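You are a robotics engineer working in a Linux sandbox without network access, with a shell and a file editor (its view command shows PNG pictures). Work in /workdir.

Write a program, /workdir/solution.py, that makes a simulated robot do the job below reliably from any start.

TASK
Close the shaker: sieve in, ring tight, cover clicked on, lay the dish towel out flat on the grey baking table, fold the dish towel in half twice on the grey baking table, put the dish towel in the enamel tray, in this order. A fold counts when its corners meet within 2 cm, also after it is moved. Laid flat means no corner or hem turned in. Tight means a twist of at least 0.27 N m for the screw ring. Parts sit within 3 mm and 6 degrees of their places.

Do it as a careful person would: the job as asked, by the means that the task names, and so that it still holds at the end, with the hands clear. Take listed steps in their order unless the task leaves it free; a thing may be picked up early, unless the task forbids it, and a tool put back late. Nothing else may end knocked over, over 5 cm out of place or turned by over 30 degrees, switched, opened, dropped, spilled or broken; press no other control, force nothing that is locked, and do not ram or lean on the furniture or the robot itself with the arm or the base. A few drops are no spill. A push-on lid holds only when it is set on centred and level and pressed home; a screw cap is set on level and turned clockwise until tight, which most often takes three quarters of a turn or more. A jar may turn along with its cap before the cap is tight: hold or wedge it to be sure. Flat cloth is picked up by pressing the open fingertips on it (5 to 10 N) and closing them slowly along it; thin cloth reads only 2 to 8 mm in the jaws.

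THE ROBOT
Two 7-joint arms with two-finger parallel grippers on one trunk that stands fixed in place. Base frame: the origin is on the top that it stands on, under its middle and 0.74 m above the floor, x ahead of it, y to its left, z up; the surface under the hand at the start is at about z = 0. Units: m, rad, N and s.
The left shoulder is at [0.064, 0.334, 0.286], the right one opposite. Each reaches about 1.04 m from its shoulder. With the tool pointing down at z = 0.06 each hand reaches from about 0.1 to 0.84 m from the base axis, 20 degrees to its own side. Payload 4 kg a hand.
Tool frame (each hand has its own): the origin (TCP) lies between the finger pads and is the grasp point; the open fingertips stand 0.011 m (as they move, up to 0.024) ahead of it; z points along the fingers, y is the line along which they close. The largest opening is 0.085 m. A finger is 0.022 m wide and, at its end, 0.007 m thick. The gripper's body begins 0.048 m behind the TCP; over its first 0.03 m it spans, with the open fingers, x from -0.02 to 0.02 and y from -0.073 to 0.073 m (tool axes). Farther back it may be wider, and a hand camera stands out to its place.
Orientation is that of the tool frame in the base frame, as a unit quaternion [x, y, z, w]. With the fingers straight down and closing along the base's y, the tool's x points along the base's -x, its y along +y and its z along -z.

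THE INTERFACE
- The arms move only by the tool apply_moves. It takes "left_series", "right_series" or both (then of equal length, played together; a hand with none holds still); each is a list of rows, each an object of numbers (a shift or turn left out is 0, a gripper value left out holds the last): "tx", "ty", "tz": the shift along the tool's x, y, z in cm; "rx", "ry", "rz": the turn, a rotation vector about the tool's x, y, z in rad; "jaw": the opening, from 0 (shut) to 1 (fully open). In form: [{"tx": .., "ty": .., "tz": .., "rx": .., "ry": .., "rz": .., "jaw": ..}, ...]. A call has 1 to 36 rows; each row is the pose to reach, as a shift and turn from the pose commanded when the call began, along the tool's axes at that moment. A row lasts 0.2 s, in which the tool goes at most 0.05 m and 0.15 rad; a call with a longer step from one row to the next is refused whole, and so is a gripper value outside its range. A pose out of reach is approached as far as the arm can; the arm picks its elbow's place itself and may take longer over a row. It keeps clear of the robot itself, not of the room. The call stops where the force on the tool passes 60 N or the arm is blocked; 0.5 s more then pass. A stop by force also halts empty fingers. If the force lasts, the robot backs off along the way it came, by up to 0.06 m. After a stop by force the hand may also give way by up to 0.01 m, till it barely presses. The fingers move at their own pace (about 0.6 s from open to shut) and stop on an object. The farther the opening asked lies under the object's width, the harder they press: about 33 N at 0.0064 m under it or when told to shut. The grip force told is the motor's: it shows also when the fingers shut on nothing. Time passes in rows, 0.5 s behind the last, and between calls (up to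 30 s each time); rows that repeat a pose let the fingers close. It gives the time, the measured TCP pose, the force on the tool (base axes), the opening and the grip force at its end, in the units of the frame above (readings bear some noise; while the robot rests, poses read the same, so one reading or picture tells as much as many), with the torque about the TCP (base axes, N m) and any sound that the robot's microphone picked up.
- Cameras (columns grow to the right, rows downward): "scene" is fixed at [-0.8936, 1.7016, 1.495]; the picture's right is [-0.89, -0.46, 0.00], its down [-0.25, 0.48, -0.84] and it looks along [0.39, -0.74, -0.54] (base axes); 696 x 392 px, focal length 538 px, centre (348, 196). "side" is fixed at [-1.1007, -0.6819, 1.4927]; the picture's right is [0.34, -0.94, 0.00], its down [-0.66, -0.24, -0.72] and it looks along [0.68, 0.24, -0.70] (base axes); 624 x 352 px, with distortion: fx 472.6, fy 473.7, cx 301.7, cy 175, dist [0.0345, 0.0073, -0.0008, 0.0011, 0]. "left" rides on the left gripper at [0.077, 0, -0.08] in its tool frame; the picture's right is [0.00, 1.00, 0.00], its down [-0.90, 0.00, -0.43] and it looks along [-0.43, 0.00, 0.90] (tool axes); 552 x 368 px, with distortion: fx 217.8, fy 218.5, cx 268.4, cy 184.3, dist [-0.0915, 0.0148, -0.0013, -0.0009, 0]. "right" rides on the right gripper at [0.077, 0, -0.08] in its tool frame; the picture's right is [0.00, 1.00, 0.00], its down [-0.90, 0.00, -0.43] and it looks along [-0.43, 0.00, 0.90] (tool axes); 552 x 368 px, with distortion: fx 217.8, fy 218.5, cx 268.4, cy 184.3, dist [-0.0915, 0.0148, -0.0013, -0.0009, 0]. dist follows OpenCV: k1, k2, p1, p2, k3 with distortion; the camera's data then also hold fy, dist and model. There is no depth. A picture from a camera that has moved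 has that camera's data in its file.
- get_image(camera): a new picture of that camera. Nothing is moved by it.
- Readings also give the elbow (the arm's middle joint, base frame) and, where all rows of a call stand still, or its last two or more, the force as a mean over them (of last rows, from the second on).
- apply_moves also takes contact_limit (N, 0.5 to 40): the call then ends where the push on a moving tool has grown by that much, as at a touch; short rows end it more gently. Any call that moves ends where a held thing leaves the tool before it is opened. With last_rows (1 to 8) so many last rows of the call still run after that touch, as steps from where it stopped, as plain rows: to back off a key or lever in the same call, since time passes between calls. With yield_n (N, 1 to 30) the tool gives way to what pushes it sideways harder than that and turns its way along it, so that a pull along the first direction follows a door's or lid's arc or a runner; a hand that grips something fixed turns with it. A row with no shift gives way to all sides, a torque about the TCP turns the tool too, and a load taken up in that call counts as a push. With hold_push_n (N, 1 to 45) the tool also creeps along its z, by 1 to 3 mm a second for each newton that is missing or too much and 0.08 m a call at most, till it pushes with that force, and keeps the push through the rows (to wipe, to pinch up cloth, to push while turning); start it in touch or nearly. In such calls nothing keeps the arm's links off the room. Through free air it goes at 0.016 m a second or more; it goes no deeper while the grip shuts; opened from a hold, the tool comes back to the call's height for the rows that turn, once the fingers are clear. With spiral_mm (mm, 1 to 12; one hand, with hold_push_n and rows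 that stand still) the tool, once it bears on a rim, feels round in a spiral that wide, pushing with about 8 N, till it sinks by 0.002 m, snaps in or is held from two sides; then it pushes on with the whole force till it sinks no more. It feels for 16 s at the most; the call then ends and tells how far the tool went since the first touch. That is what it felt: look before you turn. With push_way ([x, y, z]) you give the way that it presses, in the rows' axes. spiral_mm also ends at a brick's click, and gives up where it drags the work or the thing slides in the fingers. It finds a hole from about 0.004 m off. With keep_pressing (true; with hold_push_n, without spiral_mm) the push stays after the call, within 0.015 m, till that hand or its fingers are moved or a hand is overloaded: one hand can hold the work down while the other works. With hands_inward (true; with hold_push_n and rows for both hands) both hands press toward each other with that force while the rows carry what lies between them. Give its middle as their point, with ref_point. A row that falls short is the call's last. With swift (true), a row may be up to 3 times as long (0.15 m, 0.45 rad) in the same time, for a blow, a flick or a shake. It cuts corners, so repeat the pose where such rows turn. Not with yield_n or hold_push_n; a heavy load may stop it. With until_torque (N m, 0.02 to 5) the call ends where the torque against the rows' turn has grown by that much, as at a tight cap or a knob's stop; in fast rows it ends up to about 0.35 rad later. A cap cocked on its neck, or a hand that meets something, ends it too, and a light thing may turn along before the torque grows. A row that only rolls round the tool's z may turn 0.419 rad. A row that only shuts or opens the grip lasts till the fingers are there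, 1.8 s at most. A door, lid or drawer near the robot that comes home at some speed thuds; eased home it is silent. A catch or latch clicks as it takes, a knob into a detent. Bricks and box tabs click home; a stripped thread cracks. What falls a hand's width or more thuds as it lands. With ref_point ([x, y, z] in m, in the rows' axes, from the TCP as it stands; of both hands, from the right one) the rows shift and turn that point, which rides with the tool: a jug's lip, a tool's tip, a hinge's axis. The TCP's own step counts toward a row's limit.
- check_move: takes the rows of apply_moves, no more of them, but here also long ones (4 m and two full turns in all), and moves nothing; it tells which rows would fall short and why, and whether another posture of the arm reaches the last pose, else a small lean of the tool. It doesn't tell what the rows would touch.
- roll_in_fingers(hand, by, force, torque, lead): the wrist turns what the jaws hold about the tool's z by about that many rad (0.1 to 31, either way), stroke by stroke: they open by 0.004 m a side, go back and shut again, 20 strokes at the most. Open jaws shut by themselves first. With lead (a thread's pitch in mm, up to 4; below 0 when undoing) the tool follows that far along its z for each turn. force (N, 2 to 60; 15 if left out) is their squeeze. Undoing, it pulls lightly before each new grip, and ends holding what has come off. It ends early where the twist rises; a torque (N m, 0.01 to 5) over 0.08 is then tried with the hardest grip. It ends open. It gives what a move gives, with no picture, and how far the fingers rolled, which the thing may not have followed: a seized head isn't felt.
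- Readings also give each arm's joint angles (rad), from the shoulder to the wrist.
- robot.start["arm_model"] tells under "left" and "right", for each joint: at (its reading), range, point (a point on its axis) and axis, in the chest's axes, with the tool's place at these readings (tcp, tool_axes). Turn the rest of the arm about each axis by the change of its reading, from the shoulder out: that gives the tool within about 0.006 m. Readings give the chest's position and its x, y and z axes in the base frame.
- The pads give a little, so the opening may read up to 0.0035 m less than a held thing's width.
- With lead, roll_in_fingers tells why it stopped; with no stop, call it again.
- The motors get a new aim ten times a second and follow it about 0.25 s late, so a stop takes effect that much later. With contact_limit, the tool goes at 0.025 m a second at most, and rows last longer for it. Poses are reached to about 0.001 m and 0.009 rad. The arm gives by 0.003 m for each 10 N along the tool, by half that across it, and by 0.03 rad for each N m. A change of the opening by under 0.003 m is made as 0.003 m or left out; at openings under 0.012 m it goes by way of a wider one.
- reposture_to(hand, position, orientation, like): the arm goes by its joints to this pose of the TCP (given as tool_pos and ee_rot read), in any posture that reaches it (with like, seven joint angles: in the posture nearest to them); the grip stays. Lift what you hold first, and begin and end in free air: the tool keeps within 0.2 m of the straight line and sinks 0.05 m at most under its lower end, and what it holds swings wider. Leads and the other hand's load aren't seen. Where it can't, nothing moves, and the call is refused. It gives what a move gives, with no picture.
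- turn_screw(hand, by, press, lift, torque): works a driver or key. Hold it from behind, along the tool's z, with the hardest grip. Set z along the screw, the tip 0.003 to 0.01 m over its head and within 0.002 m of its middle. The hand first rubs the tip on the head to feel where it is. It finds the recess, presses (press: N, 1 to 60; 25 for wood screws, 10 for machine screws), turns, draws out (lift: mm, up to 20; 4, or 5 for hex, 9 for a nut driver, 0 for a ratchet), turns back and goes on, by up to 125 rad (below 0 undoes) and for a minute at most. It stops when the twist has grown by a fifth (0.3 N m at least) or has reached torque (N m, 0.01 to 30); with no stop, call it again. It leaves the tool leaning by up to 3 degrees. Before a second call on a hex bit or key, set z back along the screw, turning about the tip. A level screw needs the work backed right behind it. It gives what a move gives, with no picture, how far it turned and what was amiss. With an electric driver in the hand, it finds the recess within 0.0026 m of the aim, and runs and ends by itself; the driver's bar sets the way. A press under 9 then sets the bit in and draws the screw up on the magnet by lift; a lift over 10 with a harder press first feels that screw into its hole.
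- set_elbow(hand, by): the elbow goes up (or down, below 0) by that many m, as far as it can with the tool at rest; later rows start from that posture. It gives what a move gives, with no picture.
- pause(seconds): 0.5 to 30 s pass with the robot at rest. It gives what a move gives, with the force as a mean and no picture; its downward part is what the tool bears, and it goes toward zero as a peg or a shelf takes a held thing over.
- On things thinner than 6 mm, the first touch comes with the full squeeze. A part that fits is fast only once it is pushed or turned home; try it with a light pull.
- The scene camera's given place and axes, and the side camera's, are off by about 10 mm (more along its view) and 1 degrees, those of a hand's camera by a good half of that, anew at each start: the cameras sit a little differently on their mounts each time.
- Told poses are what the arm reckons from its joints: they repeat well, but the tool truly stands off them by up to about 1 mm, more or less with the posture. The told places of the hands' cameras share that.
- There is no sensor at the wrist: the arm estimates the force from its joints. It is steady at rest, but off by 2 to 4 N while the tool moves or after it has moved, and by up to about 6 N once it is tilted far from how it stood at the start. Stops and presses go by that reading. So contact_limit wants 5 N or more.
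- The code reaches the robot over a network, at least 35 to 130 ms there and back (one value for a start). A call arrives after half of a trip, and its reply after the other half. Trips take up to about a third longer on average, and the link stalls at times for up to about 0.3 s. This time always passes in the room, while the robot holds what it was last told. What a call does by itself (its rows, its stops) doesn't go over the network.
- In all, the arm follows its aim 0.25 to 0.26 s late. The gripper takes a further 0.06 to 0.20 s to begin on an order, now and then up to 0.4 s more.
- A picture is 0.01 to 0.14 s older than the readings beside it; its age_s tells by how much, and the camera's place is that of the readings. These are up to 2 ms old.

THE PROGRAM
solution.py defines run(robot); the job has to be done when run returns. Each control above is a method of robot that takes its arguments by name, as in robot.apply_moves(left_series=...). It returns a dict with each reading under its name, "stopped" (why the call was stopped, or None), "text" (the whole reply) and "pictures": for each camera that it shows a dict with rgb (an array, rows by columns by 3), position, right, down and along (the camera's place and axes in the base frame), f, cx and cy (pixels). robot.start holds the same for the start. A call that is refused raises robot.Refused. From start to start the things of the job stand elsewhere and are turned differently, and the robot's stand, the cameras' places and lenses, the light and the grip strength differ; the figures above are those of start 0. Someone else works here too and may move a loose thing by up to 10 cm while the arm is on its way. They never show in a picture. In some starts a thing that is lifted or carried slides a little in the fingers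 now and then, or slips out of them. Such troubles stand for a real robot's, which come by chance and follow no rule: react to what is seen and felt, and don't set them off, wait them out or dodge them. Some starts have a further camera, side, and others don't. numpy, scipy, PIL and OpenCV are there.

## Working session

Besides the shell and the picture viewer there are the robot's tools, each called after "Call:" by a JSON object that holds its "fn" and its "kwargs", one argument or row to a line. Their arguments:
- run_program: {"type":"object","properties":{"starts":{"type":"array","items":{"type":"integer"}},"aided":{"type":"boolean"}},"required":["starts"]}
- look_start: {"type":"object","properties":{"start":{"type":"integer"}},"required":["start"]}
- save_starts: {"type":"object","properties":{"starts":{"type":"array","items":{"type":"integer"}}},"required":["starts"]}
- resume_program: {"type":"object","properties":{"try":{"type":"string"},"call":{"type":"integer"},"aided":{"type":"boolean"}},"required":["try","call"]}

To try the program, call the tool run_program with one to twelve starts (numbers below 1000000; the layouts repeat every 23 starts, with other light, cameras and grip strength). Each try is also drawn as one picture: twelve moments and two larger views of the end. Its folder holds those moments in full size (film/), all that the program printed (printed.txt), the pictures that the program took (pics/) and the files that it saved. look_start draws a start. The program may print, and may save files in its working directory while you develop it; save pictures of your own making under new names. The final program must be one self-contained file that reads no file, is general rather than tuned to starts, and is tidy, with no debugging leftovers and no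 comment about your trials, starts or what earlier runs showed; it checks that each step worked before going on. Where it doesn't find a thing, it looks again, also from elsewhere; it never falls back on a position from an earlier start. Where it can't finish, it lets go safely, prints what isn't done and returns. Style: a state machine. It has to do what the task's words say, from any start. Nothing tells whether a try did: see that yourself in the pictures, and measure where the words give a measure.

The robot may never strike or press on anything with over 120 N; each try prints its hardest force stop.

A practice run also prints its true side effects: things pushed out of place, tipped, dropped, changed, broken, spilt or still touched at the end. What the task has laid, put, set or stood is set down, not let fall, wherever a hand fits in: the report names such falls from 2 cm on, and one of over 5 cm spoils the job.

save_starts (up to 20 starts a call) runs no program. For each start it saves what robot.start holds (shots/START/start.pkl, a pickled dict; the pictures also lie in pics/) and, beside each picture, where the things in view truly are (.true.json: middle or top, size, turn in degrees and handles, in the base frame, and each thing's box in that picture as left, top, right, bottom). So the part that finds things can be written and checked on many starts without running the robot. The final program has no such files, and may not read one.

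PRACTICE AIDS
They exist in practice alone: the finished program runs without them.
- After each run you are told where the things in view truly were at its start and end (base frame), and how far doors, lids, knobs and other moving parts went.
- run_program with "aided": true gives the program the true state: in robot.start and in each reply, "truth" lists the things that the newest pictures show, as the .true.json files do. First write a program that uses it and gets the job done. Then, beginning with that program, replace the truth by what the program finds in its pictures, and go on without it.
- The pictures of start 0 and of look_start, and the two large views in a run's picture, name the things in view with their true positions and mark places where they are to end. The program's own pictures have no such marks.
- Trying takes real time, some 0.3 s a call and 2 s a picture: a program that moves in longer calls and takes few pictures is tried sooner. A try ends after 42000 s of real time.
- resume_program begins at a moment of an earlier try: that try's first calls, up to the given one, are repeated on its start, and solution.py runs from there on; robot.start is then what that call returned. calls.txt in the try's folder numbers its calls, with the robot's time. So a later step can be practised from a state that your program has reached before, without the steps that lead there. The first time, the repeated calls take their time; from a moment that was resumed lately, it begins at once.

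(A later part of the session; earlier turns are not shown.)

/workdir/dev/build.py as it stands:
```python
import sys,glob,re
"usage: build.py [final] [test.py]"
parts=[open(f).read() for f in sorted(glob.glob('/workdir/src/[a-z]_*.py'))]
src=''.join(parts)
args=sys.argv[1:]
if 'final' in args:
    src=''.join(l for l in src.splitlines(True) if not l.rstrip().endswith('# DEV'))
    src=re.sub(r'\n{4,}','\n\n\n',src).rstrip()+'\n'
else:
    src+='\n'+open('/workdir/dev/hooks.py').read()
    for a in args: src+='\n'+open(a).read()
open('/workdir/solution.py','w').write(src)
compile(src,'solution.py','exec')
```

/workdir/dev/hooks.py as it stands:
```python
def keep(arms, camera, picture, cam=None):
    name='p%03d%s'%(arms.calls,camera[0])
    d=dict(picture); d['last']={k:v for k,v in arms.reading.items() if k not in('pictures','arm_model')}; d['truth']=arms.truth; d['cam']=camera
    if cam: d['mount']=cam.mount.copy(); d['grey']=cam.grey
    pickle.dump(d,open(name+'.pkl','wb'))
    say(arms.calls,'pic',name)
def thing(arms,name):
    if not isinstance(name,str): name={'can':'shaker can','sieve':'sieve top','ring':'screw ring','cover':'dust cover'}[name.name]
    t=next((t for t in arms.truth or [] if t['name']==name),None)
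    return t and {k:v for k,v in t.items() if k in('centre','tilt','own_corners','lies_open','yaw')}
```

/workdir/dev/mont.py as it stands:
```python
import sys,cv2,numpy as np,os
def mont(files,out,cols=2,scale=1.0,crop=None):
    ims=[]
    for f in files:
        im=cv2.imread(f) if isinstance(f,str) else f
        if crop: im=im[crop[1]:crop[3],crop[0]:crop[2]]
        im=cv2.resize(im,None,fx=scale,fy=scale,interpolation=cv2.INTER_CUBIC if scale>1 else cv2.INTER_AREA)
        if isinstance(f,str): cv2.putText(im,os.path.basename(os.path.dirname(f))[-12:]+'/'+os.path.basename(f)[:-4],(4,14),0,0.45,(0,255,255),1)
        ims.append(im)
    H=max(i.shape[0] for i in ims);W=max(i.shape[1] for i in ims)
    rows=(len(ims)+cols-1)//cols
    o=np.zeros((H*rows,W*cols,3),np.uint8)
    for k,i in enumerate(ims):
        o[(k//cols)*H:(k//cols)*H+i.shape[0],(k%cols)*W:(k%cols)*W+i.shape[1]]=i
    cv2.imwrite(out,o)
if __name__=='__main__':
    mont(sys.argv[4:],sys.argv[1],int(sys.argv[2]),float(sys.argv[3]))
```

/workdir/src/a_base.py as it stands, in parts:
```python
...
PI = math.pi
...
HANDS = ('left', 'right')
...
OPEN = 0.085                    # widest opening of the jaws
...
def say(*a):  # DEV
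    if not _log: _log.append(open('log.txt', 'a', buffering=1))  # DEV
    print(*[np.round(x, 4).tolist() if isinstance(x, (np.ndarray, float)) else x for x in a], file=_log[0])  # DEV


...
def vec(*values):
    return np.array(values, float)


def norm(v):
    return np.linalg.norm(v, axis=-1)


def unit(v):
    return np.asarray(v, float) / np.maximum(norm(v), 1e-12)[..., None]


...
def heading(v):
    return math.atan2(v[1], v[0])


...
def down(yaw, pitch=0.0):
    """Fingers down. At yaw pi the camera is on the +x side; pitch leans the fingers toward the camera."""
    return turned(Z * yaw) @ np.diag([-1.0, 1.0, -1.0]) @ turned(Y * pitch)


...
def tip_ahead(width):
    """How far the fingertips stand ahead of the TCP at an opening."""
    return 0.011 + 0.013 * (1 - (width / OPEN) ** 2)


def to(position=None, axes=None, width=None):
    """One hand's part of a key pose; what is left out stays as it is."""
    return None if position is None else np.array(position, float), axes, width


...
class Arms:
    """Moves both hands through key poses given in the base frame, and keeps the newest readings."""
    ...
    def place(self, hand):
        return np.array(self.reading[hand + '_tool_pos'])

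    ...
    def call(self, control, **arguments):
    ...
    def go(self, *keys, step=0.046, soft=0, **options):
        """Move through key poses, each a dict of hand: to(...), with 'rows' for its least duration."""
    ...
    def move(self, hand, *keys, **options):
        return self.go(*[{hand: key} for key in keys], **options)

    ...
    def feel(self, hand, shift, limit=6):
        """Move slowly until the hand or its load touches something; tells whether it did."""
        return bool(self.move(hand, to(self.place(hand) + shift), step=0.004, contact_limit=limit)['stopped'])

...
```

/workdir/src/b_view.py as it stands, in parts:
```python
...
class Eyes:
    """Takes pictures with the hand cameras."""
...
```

View /workdir/v/m.png

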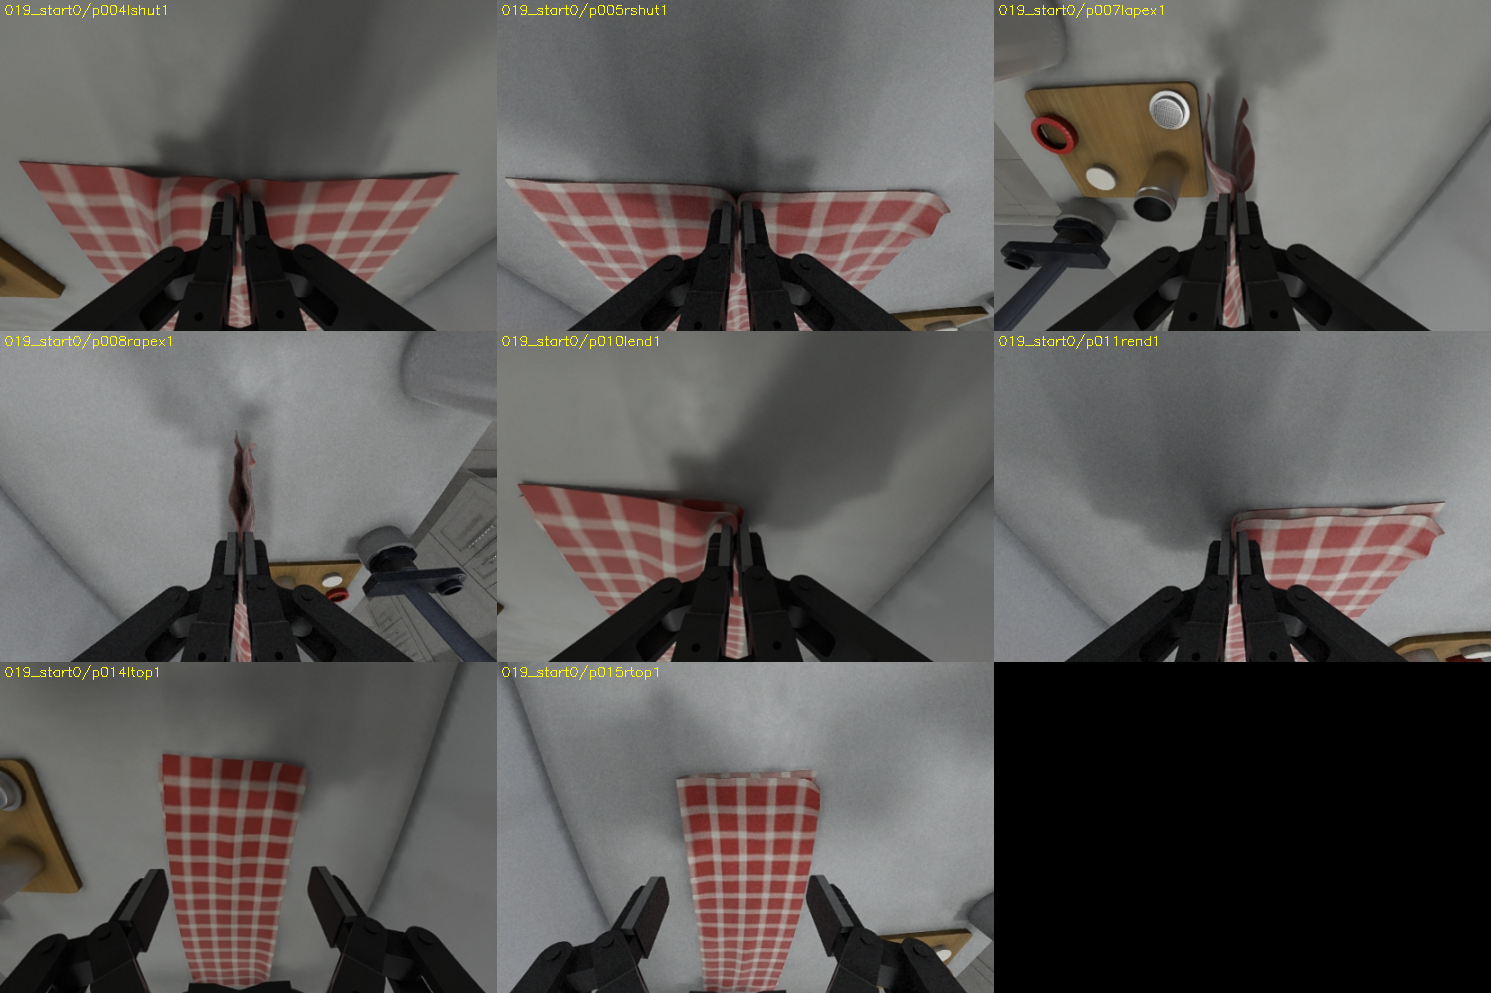

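```bash
cd /workdir; for r in 016 019 020 021; do echo == $r; grep -E "pic .*[ls](top1|shut2|open|apex2|end2|top2)? |raw" runs/${r}_start0/log.txt | sed -e "s/'size.*'own_corners'//" -e "s/{'own_corners'//" -e "s/, 'lies_open.*//" | cut -c1-200 | tail -7; done; sed -n '/^def run/,$p' runs/020_start0/solution.py | head -20; python3 dev/mont.py v/m.png 3 0.9 runs/019_start0/p01[89]*.png runs/019_start0/p02[12]*.png runs/021_start0/p00[5689]*.png runs/021_start0/p016*.png
```

```text
== 016
1 pic p001s {'top_z': 0.02, 'own_corners': [[0.523, -0.256, 0.001], [0.52, 0.239, 0.001], [0.511, 0.246, 0.001], [0.501, -0.235, 0.001]]
3 raw t=130.7(113) l [0.492, -0.003, 0.028] F[-0.3, -0.6, 10.0] w0.0048 g7 r [0.37, -0.002, 0.028] F[1.3, -1.3, 10.7] w0.0035 g33
== 019
3 raw t=109.6(40) l [0.468, 0.222, 0.027] F[-0.1, 0.1, 6.1] w0.0024 g33 r [0.459, -0.238, 0.027] F[-2.0, 0.6, 6.4] w0.0035 g4
14 pic p014ltop1 {'top_z': 0.018, 'own_corners': [[0.408, -0.248, 0.001], [0.411, 0.248, 0.002], [0.418, 0.258, 0.003], [0.405, -0.228, 0.013]]
17 raw t=127.2(28) l [0.549, -0.006, 0.027] F[-0.8, 0.4, 9.5] w0.0035 g33 r [0.435, -0.002, 0.028] F[1.3, 0.2, 11.4] w0.0120 g29
18 pic p018lshut2 {'top_z': 0.026, 'own_corners': [[0.409, -0.221, 0.001], [0.416, 0.226, 0.002], [0.421, 0.234, 0.004], [0.407, -0.2, 0.013]]
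21 pic p021lapex2 {'top_z': 0.272, 'own_corners': [[0.649, -0.061, 0.002], [0.64, -0.066, 0.005], [0.634, -0.081, 0.016], [0.661, -0.091, 0.054]]
24 pic p024lend2 {'top_z': 0.041, 'own_corners': [[0.566, -0.073, 0.003], [0.56, -0.075, 0.001], [0.535, -0.099, 0.001], [0.519, -0.101, 0.011]]
28 pic p028ltop2 {'top_z': 0.029, 'own_corners': [[0.566, -0.072, 0.003], [0.56, -0.075, 0.001], [0.535, -0.099, 0.001], [0.519, -0.101, 0.011]]
== 020
4 raw t=132.2(15) r [0.434, -0.003, 0.029] F[2.8, 0.1, 3.6] w0.0115 g29
5 raw t=133.4(25) r [0.434, -0.003, 0.029] F[2.3, 1.8, 4.3] w0.0115 g28
6 raw t=140.7(113) r [0.435, -0.002, 0.029] F[-0.6, 1.3, 1.6] w0.0125 g31
7 pic p007lshut2 {'top_z': 0.026, 'own_corners': [[0.41, -0.221, 0.001], [0.415, 0.225, 0.002], [0.418, 0.231, 0.004], [0.407, -0.201, 0.013]]
13 pic p013lapex2 {'top_z': 0.272, 'own_corners': [[0.674, 0.012, 0.001], [0.602, 0.039, 0.001], [0.641, -0.074, 0.021], [0.668, -0.068, 0.05]]
16 pic p016lend2 {'top_z': 0.036, 'own_corners': [[0.597, 0.02, 0.001], [0.526, 0.048, 0.001], [0.54, -0.087, 0.001], [0.529, -0.081, 0.013]]
20 pic p020ltop2 {'top_z': 0.031, 'own_corners': [[0.598, 0.02, 0.001], [0.526, 0.048, 0.001], [0.54, -0.087, 0.001], [0.529, -0.081, 0.014]]
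== 021
2 pic p002lopen {'top_z': 0.038, 'own_corners': [[0.409, -0.221, 0.001], [0.416, 0.226, 0.002], [0.421, 0.233, 0.003], [0.406, -0.2, 0.013]]
4 raw t=133.3(77) r [0.437, -0.001, 0.03] F[1.0, 2.5, 11.6] w0.0067 g22
5 pic p005lshut2 {'top_z': 0.058, 'own_corners': [[0.384, -0.191, 0.001], [0.395, 0.197, 0.002], [0.394, 0.2, 0.003], [0.383, -0.158, 0.014]]
8 pic p008lapex2 {'top_z': 0.287, 'own_corners': [[0.647, -0.094, 0.038], [0.635, -0.095, 0.031], [0.625, -0.108, 0.04], [0.672, -0.088, 0.071]]
11 pic p011lend2 {'top_z': 0.067, 'own_corners': [[0.527, -0.116, 0.005], [0.531, -0.114, 0.001], [0.51, -0.127, 0.001], [0.495, -0.119, 0.016]]
15 pic p015ltop2 {'top_z': 0.033, 'own_corners': [[0.528, -0.117, 0.005], [0.532, -0.114, 0.001], [0.511, -0.128, 0.001], [0.496, -0.12, 0.016]]
def run(robot):
    b=Bot(robot); Z=np.array([0,0,1.])
    S={h:b.pose(h) for h in SG}; m=sum(p for p,_ in S.values())/2; u=S['left'][0]-S['right'][0]; a=math.atan2(u[1],u[0])
    at=lambda x,y,z,a=0,k=1:{h:A(np.array([x,y,z])+rz(a)@(S[h][0]-m)*k,rz(a)@S[h][1],0) for h in SG}
    for name,rows in (('wait',[{'jaw':0}]*3),('lift',[{'tz':-0.4,'jaw':0}]*3),('yaw',[{'rz':0.12,'jaw':0},{'rz':0,'jaw':0},{'rz':-0.12,'jaw':0},{'jaw':0}]),('roll',[{'rx':0.1,'jaw':0},{'jaw':0},{'rx':-0.1,'jaw':0},{'jaw':0}]),('side',[{'ty':0.5,'jaw':0},{'ty':-0.5,'jaw':0},{'jaw':0}]),('again',[{'jaw':0.2},{'jaw':0}])):
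        b.say(name); r=b.raw(right_series=rows)
        if r['right_gripper_width']<0.006: break
    b.snap('shut2')
    t=PI/2-a; k=1
    b.go(at(m[0],m[1],0.06),soft=2); b.snap('low2')
    b.go(at(m[0],m[1],0.275),at(0.645,0,0.275,t),soft=4); b.snap('apex2')
    b.go(*[at(x,0,z,t) for x,z in((0.57,0.23),(0.50,0.18),(0.41,0.095),(0.36,0.055),(0.335,0.038))],soft=3); b.snap('end2')
    b.go({h:A(jaw=0.35) for h in SG},{h:A() for h in SG})
    b.go({h:A(b.pose(h)[0]+[-0.012,0,0.05]) for h in SG},{'left':A([0.42,0.2,0.18],inward('left',0.3),1),'right':A([0.42,-0.06,0.18],down(1.5*PI,0.3),1)}); b.snap('top2'); b.gaps('fold2')
```

View /workdir/v/m.png

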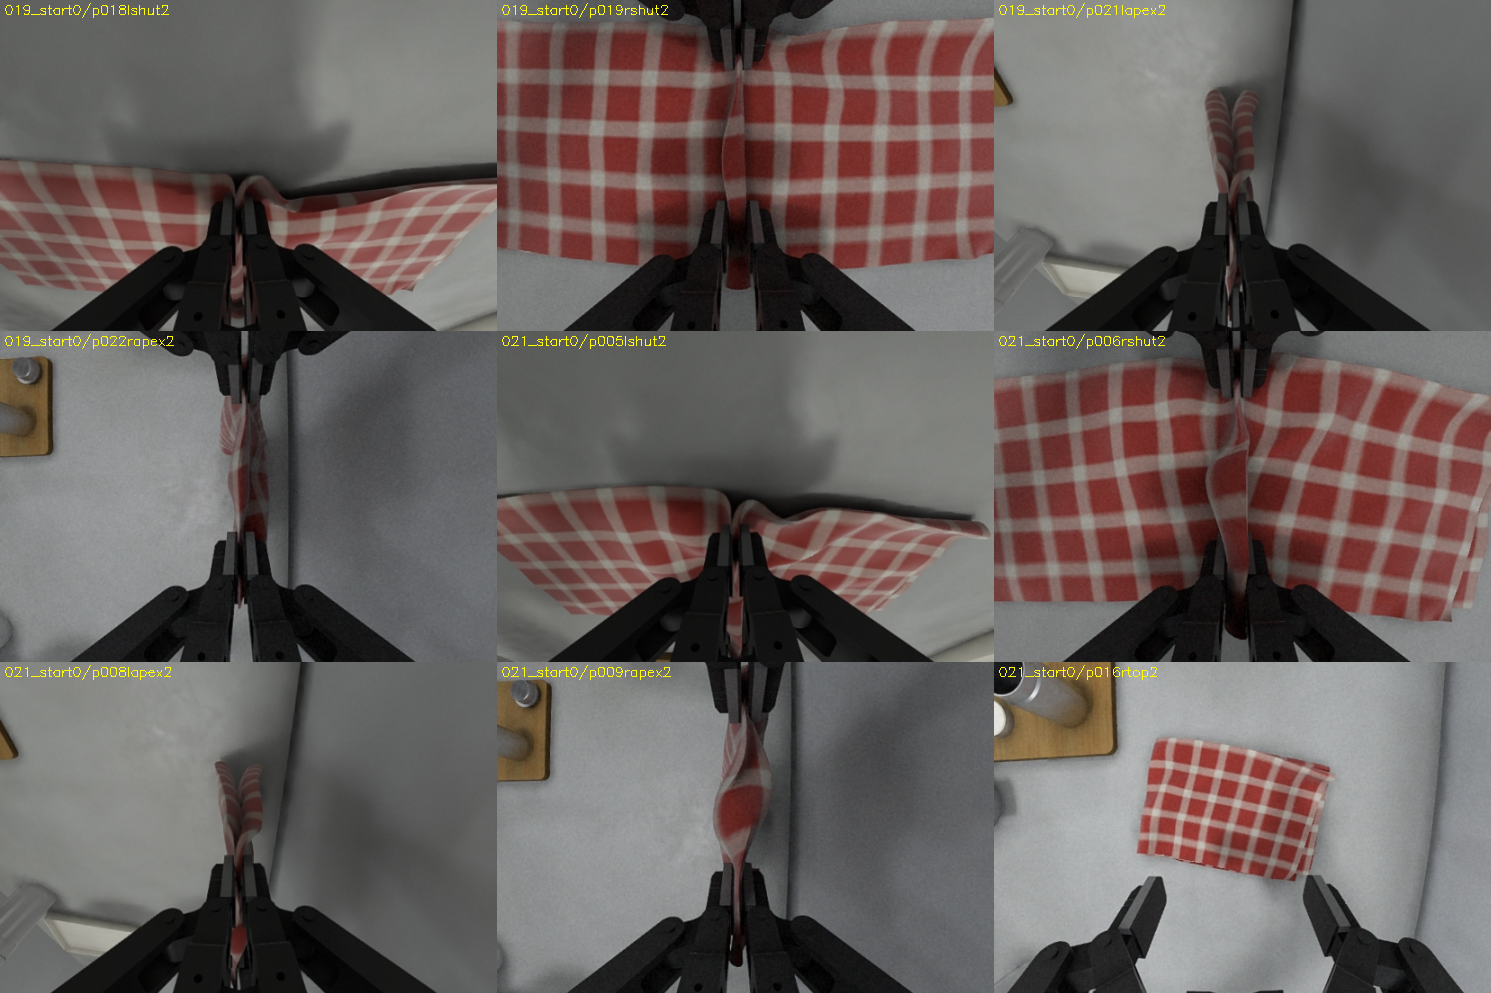

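```bash
cd /workdir; for r in 019 018 017 016; do echo == $r; grep -E "pic " runs/${r}_start0/log.txt | sed -e "s/{'top_z.*'own_corners'//" -e "s/, 'lies_open.*//" | awk '{k=substr($0,index($0,":")); if(k!=p) print $3,k; p=k}' | cut -c1-170 | head -9; done;  sed -n '/^def run/,$p' runs/016_start0/solution.py | cut -c1-260;  sed -n '/^def run/,$p' runs/009_start0/solution.py | cut -c1-260; sed -n '/^def run/,$p' runs/007_start0/solution.py | cut -c1-260; sed -n '/^def run/,$p' runs/008_start0/solution.py | cut -c1-260
```

```text
== 019
p001s : [[0.627, -0.261, 0.001], [0.637, 0.233, 0.001], [0.301, 0.244, 0.001], [0.291, -0.233, 0.013]]
p004lshut1 : [[0.611, -0.262, 0.001], [0.619, 0.234, 0.001], [0.338, 0.254, 0.001], [0.313, -0.234, 0.012]]
p007lapex1 : [[0.302, -0.246, 0.023], [0.313, 0.246, 0.027], [0.273, 0.256, 0.044], [0.279, -0.23, 0.03]]
p008rapex1 : [[0.304, -0.246, 0.023], [0.309, 0.246, 0.026], [0.273, 0.256, 0.044], [0.279, -0.23, 0.03]]
p010lend1 : [[0.408, -0.248, 0.001], [0.412, 0.249, 0.002], [0.42, 0.259, 0.003], [0.405, -0.228, 0.013]]
p011rend1 : [[0.408, -0.248, 0.001], [0.412, 0.249, 0.002], [0.419, 0.259, 0.003], [0.405, -0.228, 0.013]]
p014ltop1 : [[0.408, -0.248, 0.001], [0.411, 0.248, 0.002], [0.418, 0.258, 0.003], [0.405, -0.228, 0.013]]
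p018lshut2 : [[0.409, -0.221, 0.001], [0.416, 0.226, 0.002], [0.421, 0.234, 0.004], [0.407, -0.2, 0.013]]
p021lapex2 : [[0.649, -0.061, 0.002], [0.64, -0.066, 0.005], [0.634, -0.081, 0.016], [0.661, -0.091, 0.054]]
== 018
p001s : [[0.627, -0.261, 0.001], [0.637, 0.233, 0.001], [0.301, 0.244, 0.001], [0.291, -0.233, 0.013]]
p003rsmooth : [[0.619, -0.267, 0.001], [0.638, 0.225, 0.001], [0.301, 0.244, 0.001], [0.275, -0.247, 0.008]]
p006lshut1 : [[0.63, -0.237, 0.001], [0.635, 0.193, 0.001], [0.291, 0.208, 0.001], [0.285, -0.226, 0.008]]
p009lapex1 : [[0.602, 0.163, 0.027], [0.6, 0.149, 0.033], [0.624, -0.192, 0.046], [0.646, -0.168, 0.048]]
p010rapex1 : [[0.599, 0.163, 0.027], [0.598, 0.149, 0.033], [0.621, -0.191, 0.046], [0.647, -0.168, 0.048]]
p012lend1 : [[0.54, 0.178, 0.001], [0.509, 0.146, 0.001], [0.54, -0.181, 0.001], [0.545, -0.16, 0.008]]
p016ltop1 : [[0.539, 0.178, 0.001], [0.508, 0.146, 0.001], [0.54, -0.181, 0.001], [0.545, -0.16, 0.008]]
p020lshut2 : [[0.561, 0.148, 0.001], [0.523, 0.124, 0.001], [0.551, -0.158, 0.001], [0.555, -0.136, 0.008]]
p023lapex2 : [[0.307, 0.07, 0.041], [0.31, 0.049, 0.042], [0.299, 0.052, 0.029], [0.31, 0.052, 0.059]]
== 017
p001s : [[0.548, 0.101, 0.001], [0.514, 0.107, 0.001], [0.533, 0.098, 0.001], [0.541, 0.07, 0.001]]
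p012ldown : [[0.548, 0.101, 0.001], [0.513, 0.107, 0.001], [0.533, 0.098, 0.001], [0.541, 0.07, 0.001]]
p013rdown : [[0.548, 0.101, 0.001], [0.514, 0.107, 0.001], [0.533, 0.098, 0.001], [0.541, 0.07, 0.001]]
p015lshut : [[0.523, 0.101, 0.001], [0.49, 0.111, 0.002], [0.511, 0.103, 0.001], [0.521, 0.074, 0.001]]
p018lapex : [[0.453, 0.111, 0.055], [0.452, 0.098, 0.053], [0.453, 0.077, 0.022], [0.452, 0.09, 0.051]]
p019rapex : [[0.447, 0.111, 0.056], [0.443, 0.099, 0.052], [0.443, 0.076, 0.022], [0.443, 0.089, 0.051]]
p020sapex : [[0.447, 0.113, 0.056], [0.438, 0.098, 0.052], [0.438, 0.076, 0.022], [0.438, 0.088, 0.051]]
p023lend : [[0.555, -0.123, 0.005], [0.543, -0.148, 0.005], [0.572, -0.165, 0.008], [0.57, -0.151, 0.005]]
p024rend : [[0.554, -0.123, 0.005], [0.543, -0.148, 0.005], [0.572, -0.165, 0.008], [0.57, -0.151, 0.005]]
== 016
p001s : [[0.523, -0.256, 0.001], [0.52, 0.239, 0.001], [0.511, 0.246, 0.001], [0.501, -0.235, 0.001]]
p004lshut : [[0.526, -0.219, 0.004], [0.525, 0.2, 0.001], [0.517, 0.208, 0.001], [0.506, -0.199, 0.001]]
p007lhalf : [[0.528, -0.147, 0.004], [0.53, 0.136, 0.001], [0.521, 0.145, 0.001], [0.507, -0.128, 0.001]]
p008rhalf : [[0.528, -0.146, 0.004], [0.53, 0.136, 0.001], [0.521, 0.145, 0.001], [0.507, -0.128, 0.001]]
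p010lapex : [[0.559, 0.103, 0.064], [0.545, 0.097, 0.072], [0.546, 0.098, 0.06], [0.551, 0.064, 0.057]]
p011rapex : [[0.558, 0.103, 0.064], [0.544, 0.096, 0.071], [0.545, 0.098, 0.06], [0.55, 0.064, 0.057]]
p012sapex : [[0.559, 0.102, 0.064], [0.544, 0.096, 0.071], [0.545, 0.098, 0.06], [0.55, 0.064, 0.057]]
p014lend : [[0.548, 0.101, 0.001], [0.513, 0.107, 0.001], [0.533, 0.098, 0.001], [0.54, 0.07, 0.001]]
p015rend : [[0.548, 0.102, 0.001], [0.513, 0.107, 0.001], [0.533, 0.098, 0.001], [0.54, 0.07, 0.001]]
def run(robot):
    b=Bot(robot); b.pic('scene'); c=b.corners(); c[:,2]=0; Z=np.array([0,0,1.])
    e=unit(c[1]+c[2]-c[0]-c[3]); u=np.array([e[1],-e[0],0]); hem=c.mean(0); w=0.075
    G={'left':hem-u*0.022,'right':hem-u*0.145}; yaw=math.atan2(u[1],u[0])+PI
    PT={'left':-0.15,'right':0.5}; R={h:down(yaw,PT[h]) for h in G}
    def snap(n):
        for h in G: b.pic(h,n)
    b.go({'left':A([0.5,0.15,0.15],R['left']),'right':A([0.38,-0.15,0.15],R['right'])},{h:A(G[h]+Z*0.07,R[h],w/0.085) for h in G},{h:A(G[h]+Z*0.022) for h in G})
    b.raw(**{h+'_series':[{}]*3+[{'jaw':j} for j in (0.75,0.65,0.55,0.45,0.35,0.25,0.15,0)] for h in G},hold_push_n=9); snap('shut')
    mid=(G['left']+G['right'])/2
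    def at(p,a): return {h:A(np.array(p)+rz(a)@(G[h]-mid)*0.98,down(yaw+a,PT[h]),0) for h in G}
    b.go(at(mid+Z*0.15,0)); snap('half')
    b.go(at(mid+Z*0.30,0),at([0.56,0,0.30],PI/2)); snap('apex'); b.pic('side','apex')
    b.go(at([0.57,0,0.27],PI/2),at([0.555,0,0.235],PI/2),at([0.45,0,0.12],PI/2),at([0.36,0,0.05],PI/2),at([0.335,0,0.038],PI/2)); snap('end')
    b.go({h:A(jaw=0.35) for h in G},{h:A() for h in G})
    b.go({h:A(b.pose(h)[0]+[-0.02,0,0.05]) for h in G},{'left':A([0.45,0.25,0.2],jaw=1),'right':A([0.45,-0.03,0.2],jaw=1)}); snap('top')
def run(robot):
    b=Bot(robot); b.pic('scene')
    S=0.212; y0=0.0
    b.go({h:A([0.645,y0+SG[h]*S,0.36],inward(h,0.5)) for h in SG})
    b.go({h:A([0.645,y0+SG[h]*S,0.32]) for h in SG},{h:A([0.55,y0+SG[h]*S,0.19]) for h in SG},{h:A([0.38,y0+SG[h]*S,0.06],inward(h,0.1)) for h in SG},{h:A([0.33,y0+SG[h]*S,0.032],inward(h,0.0)) for h in SG})
    b.pic('left','laid'); b.pic('right','laid')
    b.go({h:A(jaw=0.3) for h in SG},{h:A() for h in SG})
    b.pic('left','open'); b.pic('right','open')
    b.go({h:A([0.325,y0+SG[h]*(S+0.005),0.09]) for h in SG})
    b.pic('left','free'); b.pic('right','free')
    b.go({h:A([0.48,SG[h]*0.22,0.25],inward(h,0.0),1) for h in SG})
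    b.pic('right','top'); b.pic('left','top')
def run(robot):
    b=Bot(robot)
    oc=b.corners(); m=np.array(b.thing('dish towel')['centre'])
    c=oc[0]; d=unit((m-c)[:2]); g=c[:2]+d*0.015
    b.jump('left',[0.42,0.3,0.3],inward('left',0.5))
    b.jump('right',[0.40,-0.25,0.25],down(PI-0.5,0))
    b.pic('right','heap')
    b.pinch(w=0.04,bias=0.8,right=(g,math.atan2(d[1],d[0])))
    b.go({'right':A([*g,0.15],jaw=0)},{'right':A([0.35,-0.15,0.42],inward('right',1.0)),'left':look('left')},{'right':hang('right')})
    up,lo='right','left'
    for k in range(3):
        L=lowest(b,lo); b.say('length',L); s=SG[lo]
        if L>0.555 or k==2: break
        b.go({lo:A([0.40,s*0.10,0.33],inward(lo,0.7)),up:A([0.40,-s*0.14,0.36],inward(up,0.9))},{up:A(jaw=1)},{lo:A([0.35,s*0.1,0.48],inward(lo,1.1)),up:A([0.38,-s*0.25,0.28],inward(up,1.3))},{lo:hang(lo),up:look(up)})
        up,lo=lo,up
    s=SG[lo]
    b.go({lo:A([0.40,s*0.12,0.28],inward(lo,1.1)),up:A([0.36,-s*0.22,0.55],inward(up,1.3))},{h:A([0.5,SG[h]*(L/2-0.005),0.36],inward(h,0.7)) for h in SG})
    b.pic('left','diag');b.pic('right','diag');b.pic('side','diag')
    b.go({h:A([0.62,SG[h]*(L/2-0.005),0.30]) for h in SG},{h:A([0.55,SG[h]*(L/2-0.005),0.2]) for h in SG},{h:A([0.36,SG[h]*(L/2-0.005),0.05],inward(h,0.3)) for h in SG})
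    b.pic('left','laid');b.pic('right','laid');b.pic('side','laid')
def run(robot):
    b=Bot(robot); b.pic('scene')
    b.go({'right':A(jaw=0.6)},{'right':A([0.38,-0.3,0.14])},{'right':A([0.50,-0.16,0.25],inward('right',0.0))})
    b.pic('right','top')
    oc=b.corners(); B=oc[3][:2]; e=unit(oc[2][:2]-B); n=np.array([-e[1],e[0]])
    if n@(oc[0][:2]-B)<0: n=-n
    g=B+e*0.012+n*0.006; R=down(math.atan2(e[1],e[0])); w=0.04
    b.go({'right':A([*g,0.08],R,w/0.085)}); b.pic('right','above')
    b.go({'right':A([*g,tip_ahead(w)+0.004])})
    b.raw(right_series=[{}]*3+[{'jaw':0.3}],hold_push_n=7); b.pic('right','half')
    b.raw(right_series=[{'jaw':0.15}],hold_push_n=7); b.pic('right','more')
    b.raw(right_series=[{'jaw':0.0}],hold_push_n=7); b.pic('right','shut')
    b.go({'right':A([*g,0.07],jaw=0)}); b.pic('right','up')
    S=0.21; y0=-0.05
    b.go({'right':A([0.55,-0.15,0.2]),'left':A([0.45,0.2,0.2])},{h:A([0.55,y0+SG[h]*S,0.40],inward(h,0.6)) for h in SG})
    b.pic('left','hang'); b.pic('right','hang');b.pic('side','hang')
    b.go({h:A([0.65,y0+SG[h]*S,0.34]) for h in SG},{h:A([0.56,y0+SG[h]*S,0.22]) for h in SG},{h:A([0.36,y0+SG[h]*S,0.06],inward(h,0.1)) for h in SG},{h:A([0.32,y0+SG[h]*S,0.035],inward(h,0.0)) for h in SG})
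    b.pic('left','laid'); b.pic('right','laid')
    b.go({h:A(jaw=0.4) for h in SG},{h:A([0.31,y0+SG[h]*(S+0.01),0.08]) for h in SG})
    b.pic('left','free'); b.pic('right','free')
    b.go({'left':A([0.42,0.35,0.25],jaw=1),'right':A([0.48,-0.12,0.3],down(PI/2,0.44),1)})
    b.pic('right','top')
```

```bash
cd /workdir; cat >> dev/hooks.py <<'EOF'
    
def corners(arms):
    return np.array(thing(arms,'dish towel')['own_corners'])
def gaps(arms,tag):
    t=thing(arms,'dish towel')
    if not t: return say('GAPS',tag,'unseen')
    c=np.array(t['own_corners']); D=lambda i,j:int(1000*norm(c[i]-c[j]))
    say('GAPS',tag,' '.join('(%d %d %d)'%tuple(np.round(p*1000)) for p in c),'01:%d 32:%d 03:%d 12:%d 02:%d 13:%d'%(D(0,1),D(3,2),D(0,3),D(1,2),D(0,2),D(1,3)),t.get('lies_open'))
def snap(eyes,tag,hands=HANDS):
    for h in hands:
        p=eyes.arms.call('get_image',camera=h)['pictures'][h]; keep(eyes.arms,h,p,eyes.cameras.get(h),tag)
    gaps(eyes.arms,tag)
EOF
python3 - <<'EOF'
s=open('/workdir/dev/hooks.py').read()
s=s.replace("def keep(arms, camera, picture, cam=None):","def keep(arms, camera, picture, cam=None, tag=''):")
s=s.replace("    say(arms.calls,'pic',name)\n","    cv2.imwrite(name+tag+'.png',picture['rgb'][:,:,::-1])\n    if not tag: say(arms.calls,'pic',name)\n")
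open('/workdir/dev/hooks.py','w').write(s)
EOF
cat > dev/t.py <<'EOF'
def run(robot):
    arms=Arms(robot); e=Eyes(arms); snap(e,'start',['right'])
    out=unit(vec(0.8,-1,0)); tip=vec(0.507,-0.114,0); w=0.012
    R=down(heading(out)+PI,0.0)
    arms.go({'left':to([0.45,0.25,0.2])})
    z=tip_ahead(w)
    arms.move('right',to(tip+out*0.045+Z*0.07,R,w),to(tip+out*0.045+Z*(z+0.005)))
    arms.feel('right',-Z*0.008,5); z=arms.place('right')[2]; say('touch',z)
    for d in (0.02,0.012,0.005,-0.002):
        arms.go({'right':to(tip+out*d+Z*(z+0.0008))},step=0.006); snap(e,'push%d'%(d*1000),['right'])
    arms.move('right',to(tip+out*0.03+Z*(z+0.003)),to(tip+out*0.04+Z*0.06),step=0.015); snap(e,'off',['right'])
    arms.move('right',to(tip+vec(-0.03,0.03,0.1),down(heading(out)+PI,0.44),OPEN)); snap(e,'top',['right'])
    arms.move('right',to(tip+vec(0.0,-0.06,0.05),down(1.4*PI,1.0))); snap(e,'side',['right'])
EOF
python3 dev/build.py dev/t.py; tail -2 runs/021_start0/calls.txt; head -c 600 runs/021_start0/calls.txt | head -3
```

```text
101 144.9 s get_image
102 145.0 s get_image
1 11.0 s reposture_to
2 16.9 s reposture_to
3 16.9 s get_image
```

Call:
{"fn": "resume_program", "kwargs": {
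  "try": "021_start0",
  "call": 102,
  "aided": true
}}

```text
start 0: the program ran to its end; ended at 166 s after 18 calls; force stops 0; side effects: none; picture: runs/031_start0/film.png
truly, at the start (base frame, m): sieve top middle [0.218, 0.227, 0.022], turned -108.0 degrees; screw ring middle [0.04, 0.197, 0.02], turned 28.0 degrees; dust cover middle [0.08, 0.115, 0.019], turned -90.0 degrees; dish towel middle [0.241, -0.214, 0.027], its own corners [[0.339, -0.291, 0.001], [0.203, -0.223, 0.001], [0.115, -0.237, 0.003], [0.339, -0.244, 0.043]], 16% lying open; grey baking table top [0.33, -0.23, 0.0], turned 90.0 degrees; towel tray top [0.156, -0.574, 0.004], turned -103.0 degrees; enamel tray middle [0.156, -0.574, 0.014], turned -103.0 degrees
truly, at the end (base frame, m): sieve top middle [0.218, 0.227, 0.022], turned -108.0 degrees; screw ring middle [0.04, 0.197, 0.02], turned 28.0 degrees; dust cover middle [0.08, 0.115, 0.019], turned -90.0 degrees; dish towel middle [0.419, -0.022, 0.004], its own corners [[0.528, -0.111, 0.004], [0.53, -0.109, 0.001], [0.505, -0.12, 0.001], [0.497, -0.121, 0.014]], 26% lying open; grey baking table top [0.33, -0.23, 0.0], turned 90.0 degrees; towel tray top [0.156, -0.574, 0.004], turned -103.0 degrees; shaker can middle [0.195, 0.125, 0.055], turned -90.0 degrees; small drying board middle [0.135, 0.16, 0.006], turned -90.0 degrees
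```

```bash
cd /workdir; cat > dev/last.sh <<'EOF'
#!/bin/bash
# usage: last.sh COLS SCALE [glob]
d=$(ls -d /workdir/runs/* | tail -1); grep -vE "^[0-9]+ (apply|get_i|repos)" $d/log.txt | cut -c1-210 | tail -${N:-40}
python3 /workdir/dev/mont.py /workdir/v/m.png ${1:-3} ${2:-0.9} $d/${3:-p*}.png
EOF
chmod +x dev/last.sh; dev/last.sh
```

```text
GAPS start (528 -117 5) (532 -114 1) (511 -128 1) (496 -120 16) 01:6 32:22 03:33 12:25 02:20 13:39 0.26
    | stopped in row 2 (right hand): the force on the tool changed by as much as was asked; the commanded pose now lies on the row's line, as far along as the tool got
touch 0.0244
GAPS push20 (525 -112 5) (529 -111 1) (508 -124 1) (496 -120 16) 01:5 32:19 03:32 12:24 02:21 13:37 0.26
GAPS push12 (521 -106 5) (526 -103 1) (505 -118 1) (494 -116 26) 01:7 32:27 03:35 12:25 02:20 13:42 0.26
GAPS push5 (516 -99 5) (521 -97 2) (499 -112 1) (493 -114 32) 01:6 32:31 03:38 12:26 02:21 13:44 0.26
GAPS push-2 (511 -93 4) (515 -87 2) (494 -107 1) (491 -108 36) 01:7 32:35 03:40 12:29 02:22 13:46 0.25
GAPS off (528 -111 4) (530 -109 1) (505 -120 1) (497 -121 14) 01:4 32:15 03:34 12:27 02:24 13:37 0.26
GAPS top (528 -111 4) (530 -109 1) (505 -120 1) (497 -121 14) 01:4 32:15 03:34 12:27 02:24 13:37 0.26
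GAPS side (528 -111 4) (530 -109 1) (505 -120 1) (497 -121 14) 01:4 32:15 03:34 12:27 02:24 13:37 0.26
```

View /workdir/v/m.png

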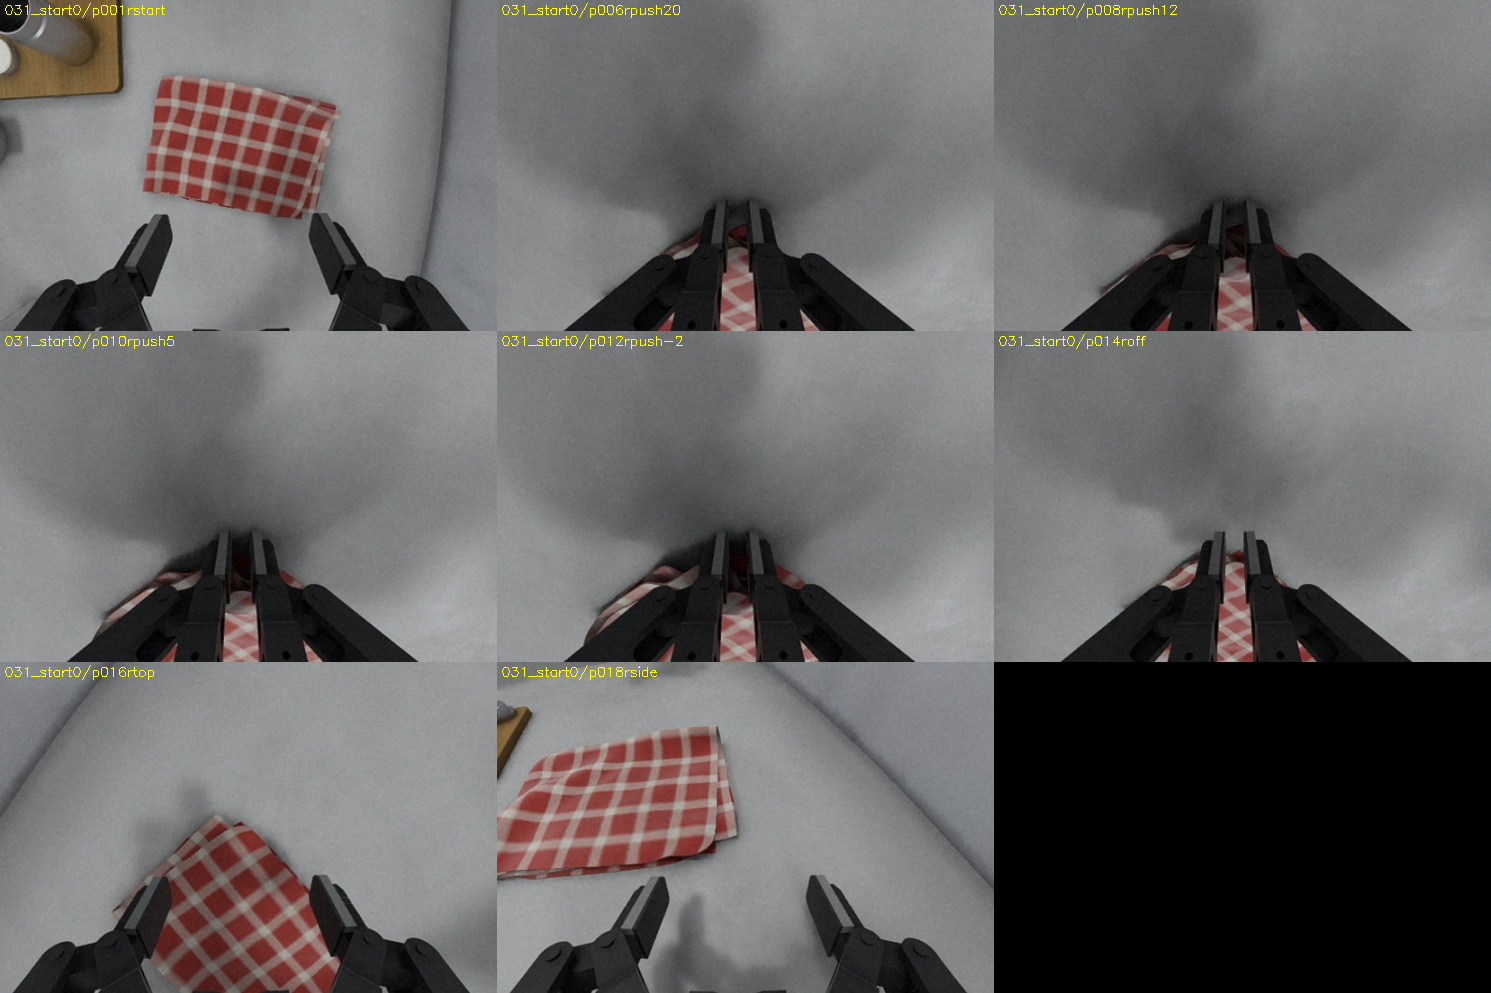

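```bash
cd /workdir; wc -l runs/00[789]_start0/calls.txt; head -8 runs/008_start0/log.txt | cut -c1-250; tail -30 runs/008_start0/calls.txt | head -8;  python3 dev/mont.py v/m.png 3 0.9 runs/008_start0/p00[3-9]*.png runs/008_start0/p01[0-4]*.png runs/009_start0/p00[58]*.png runs/009_start0/p011*.png
```

```text
  37 runs/007_start0/calls.txt
  55 runs/008_start0/calls.txt
  69 runs/009_start0/calls.txt
 161 total
1 pic p001s {'top_z': 0.067, 'own_corners': [[0.36, -0.272, 0.046], [0.621, 0.086, 0.001], [0.358, 0.265, 0.044], [0.604, -0.081, 0.002]], 'lies_open': 0.54}
2 go t=74.3(30) r [0.499, -0.159, 0.25] F[-0.8, 0.4, 0.6] w0.0509 g0
3 pic p003rtop {'top_z': 0.064, 'own_corners': [[0.351, -0.288, 0.001], [0.621, 0.086, 0.001], [0.358, 0.265, 0.044], [0.604, -0.081, 0.002]], 'lies_open': 0.56}
4 go t=76.5(19) r [0.592, -0.075, 0.081] F[-0.7, 0.0, 1.0] w0.0397 g0
5 pic p005rabove {'top_z': 0.064, 'own_corners': [[0.351, -0.288, 0.001], [0.621, 0.086, 0.001], [0.358, 0.265, 0.044], [0.604, -0.081, 0.002]], 'lies_open': 0.56}
6 go t=77.5(9) r [0.592, -0.074, 0.025] F[-0.8, 0.8, 0.8] w0.0397 g0
7 raw t=79.1(14) r [0.593, -0.074, 0.025] F[-1.5, -0.5, 8.2] w0.0256 g2
8 pic p008rhalf {'top_z': 0.064, 'own_corners': [[0.35, -0.29, 0.001], [0.621, 0.086, 0.001], [0.358, 0.265, 0.044], [0.609, -0.077, 0.003]], 'lies_open': 0.57}
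26 60.5 s apply_moves
27 60.6 s get_image
28 63.3 s apply_moves
29 63.4 s get_image
30 67.1 s apply_moves
31 67.1 s get_image
32 67.2 s get_image
33 67.3 s get_image
```

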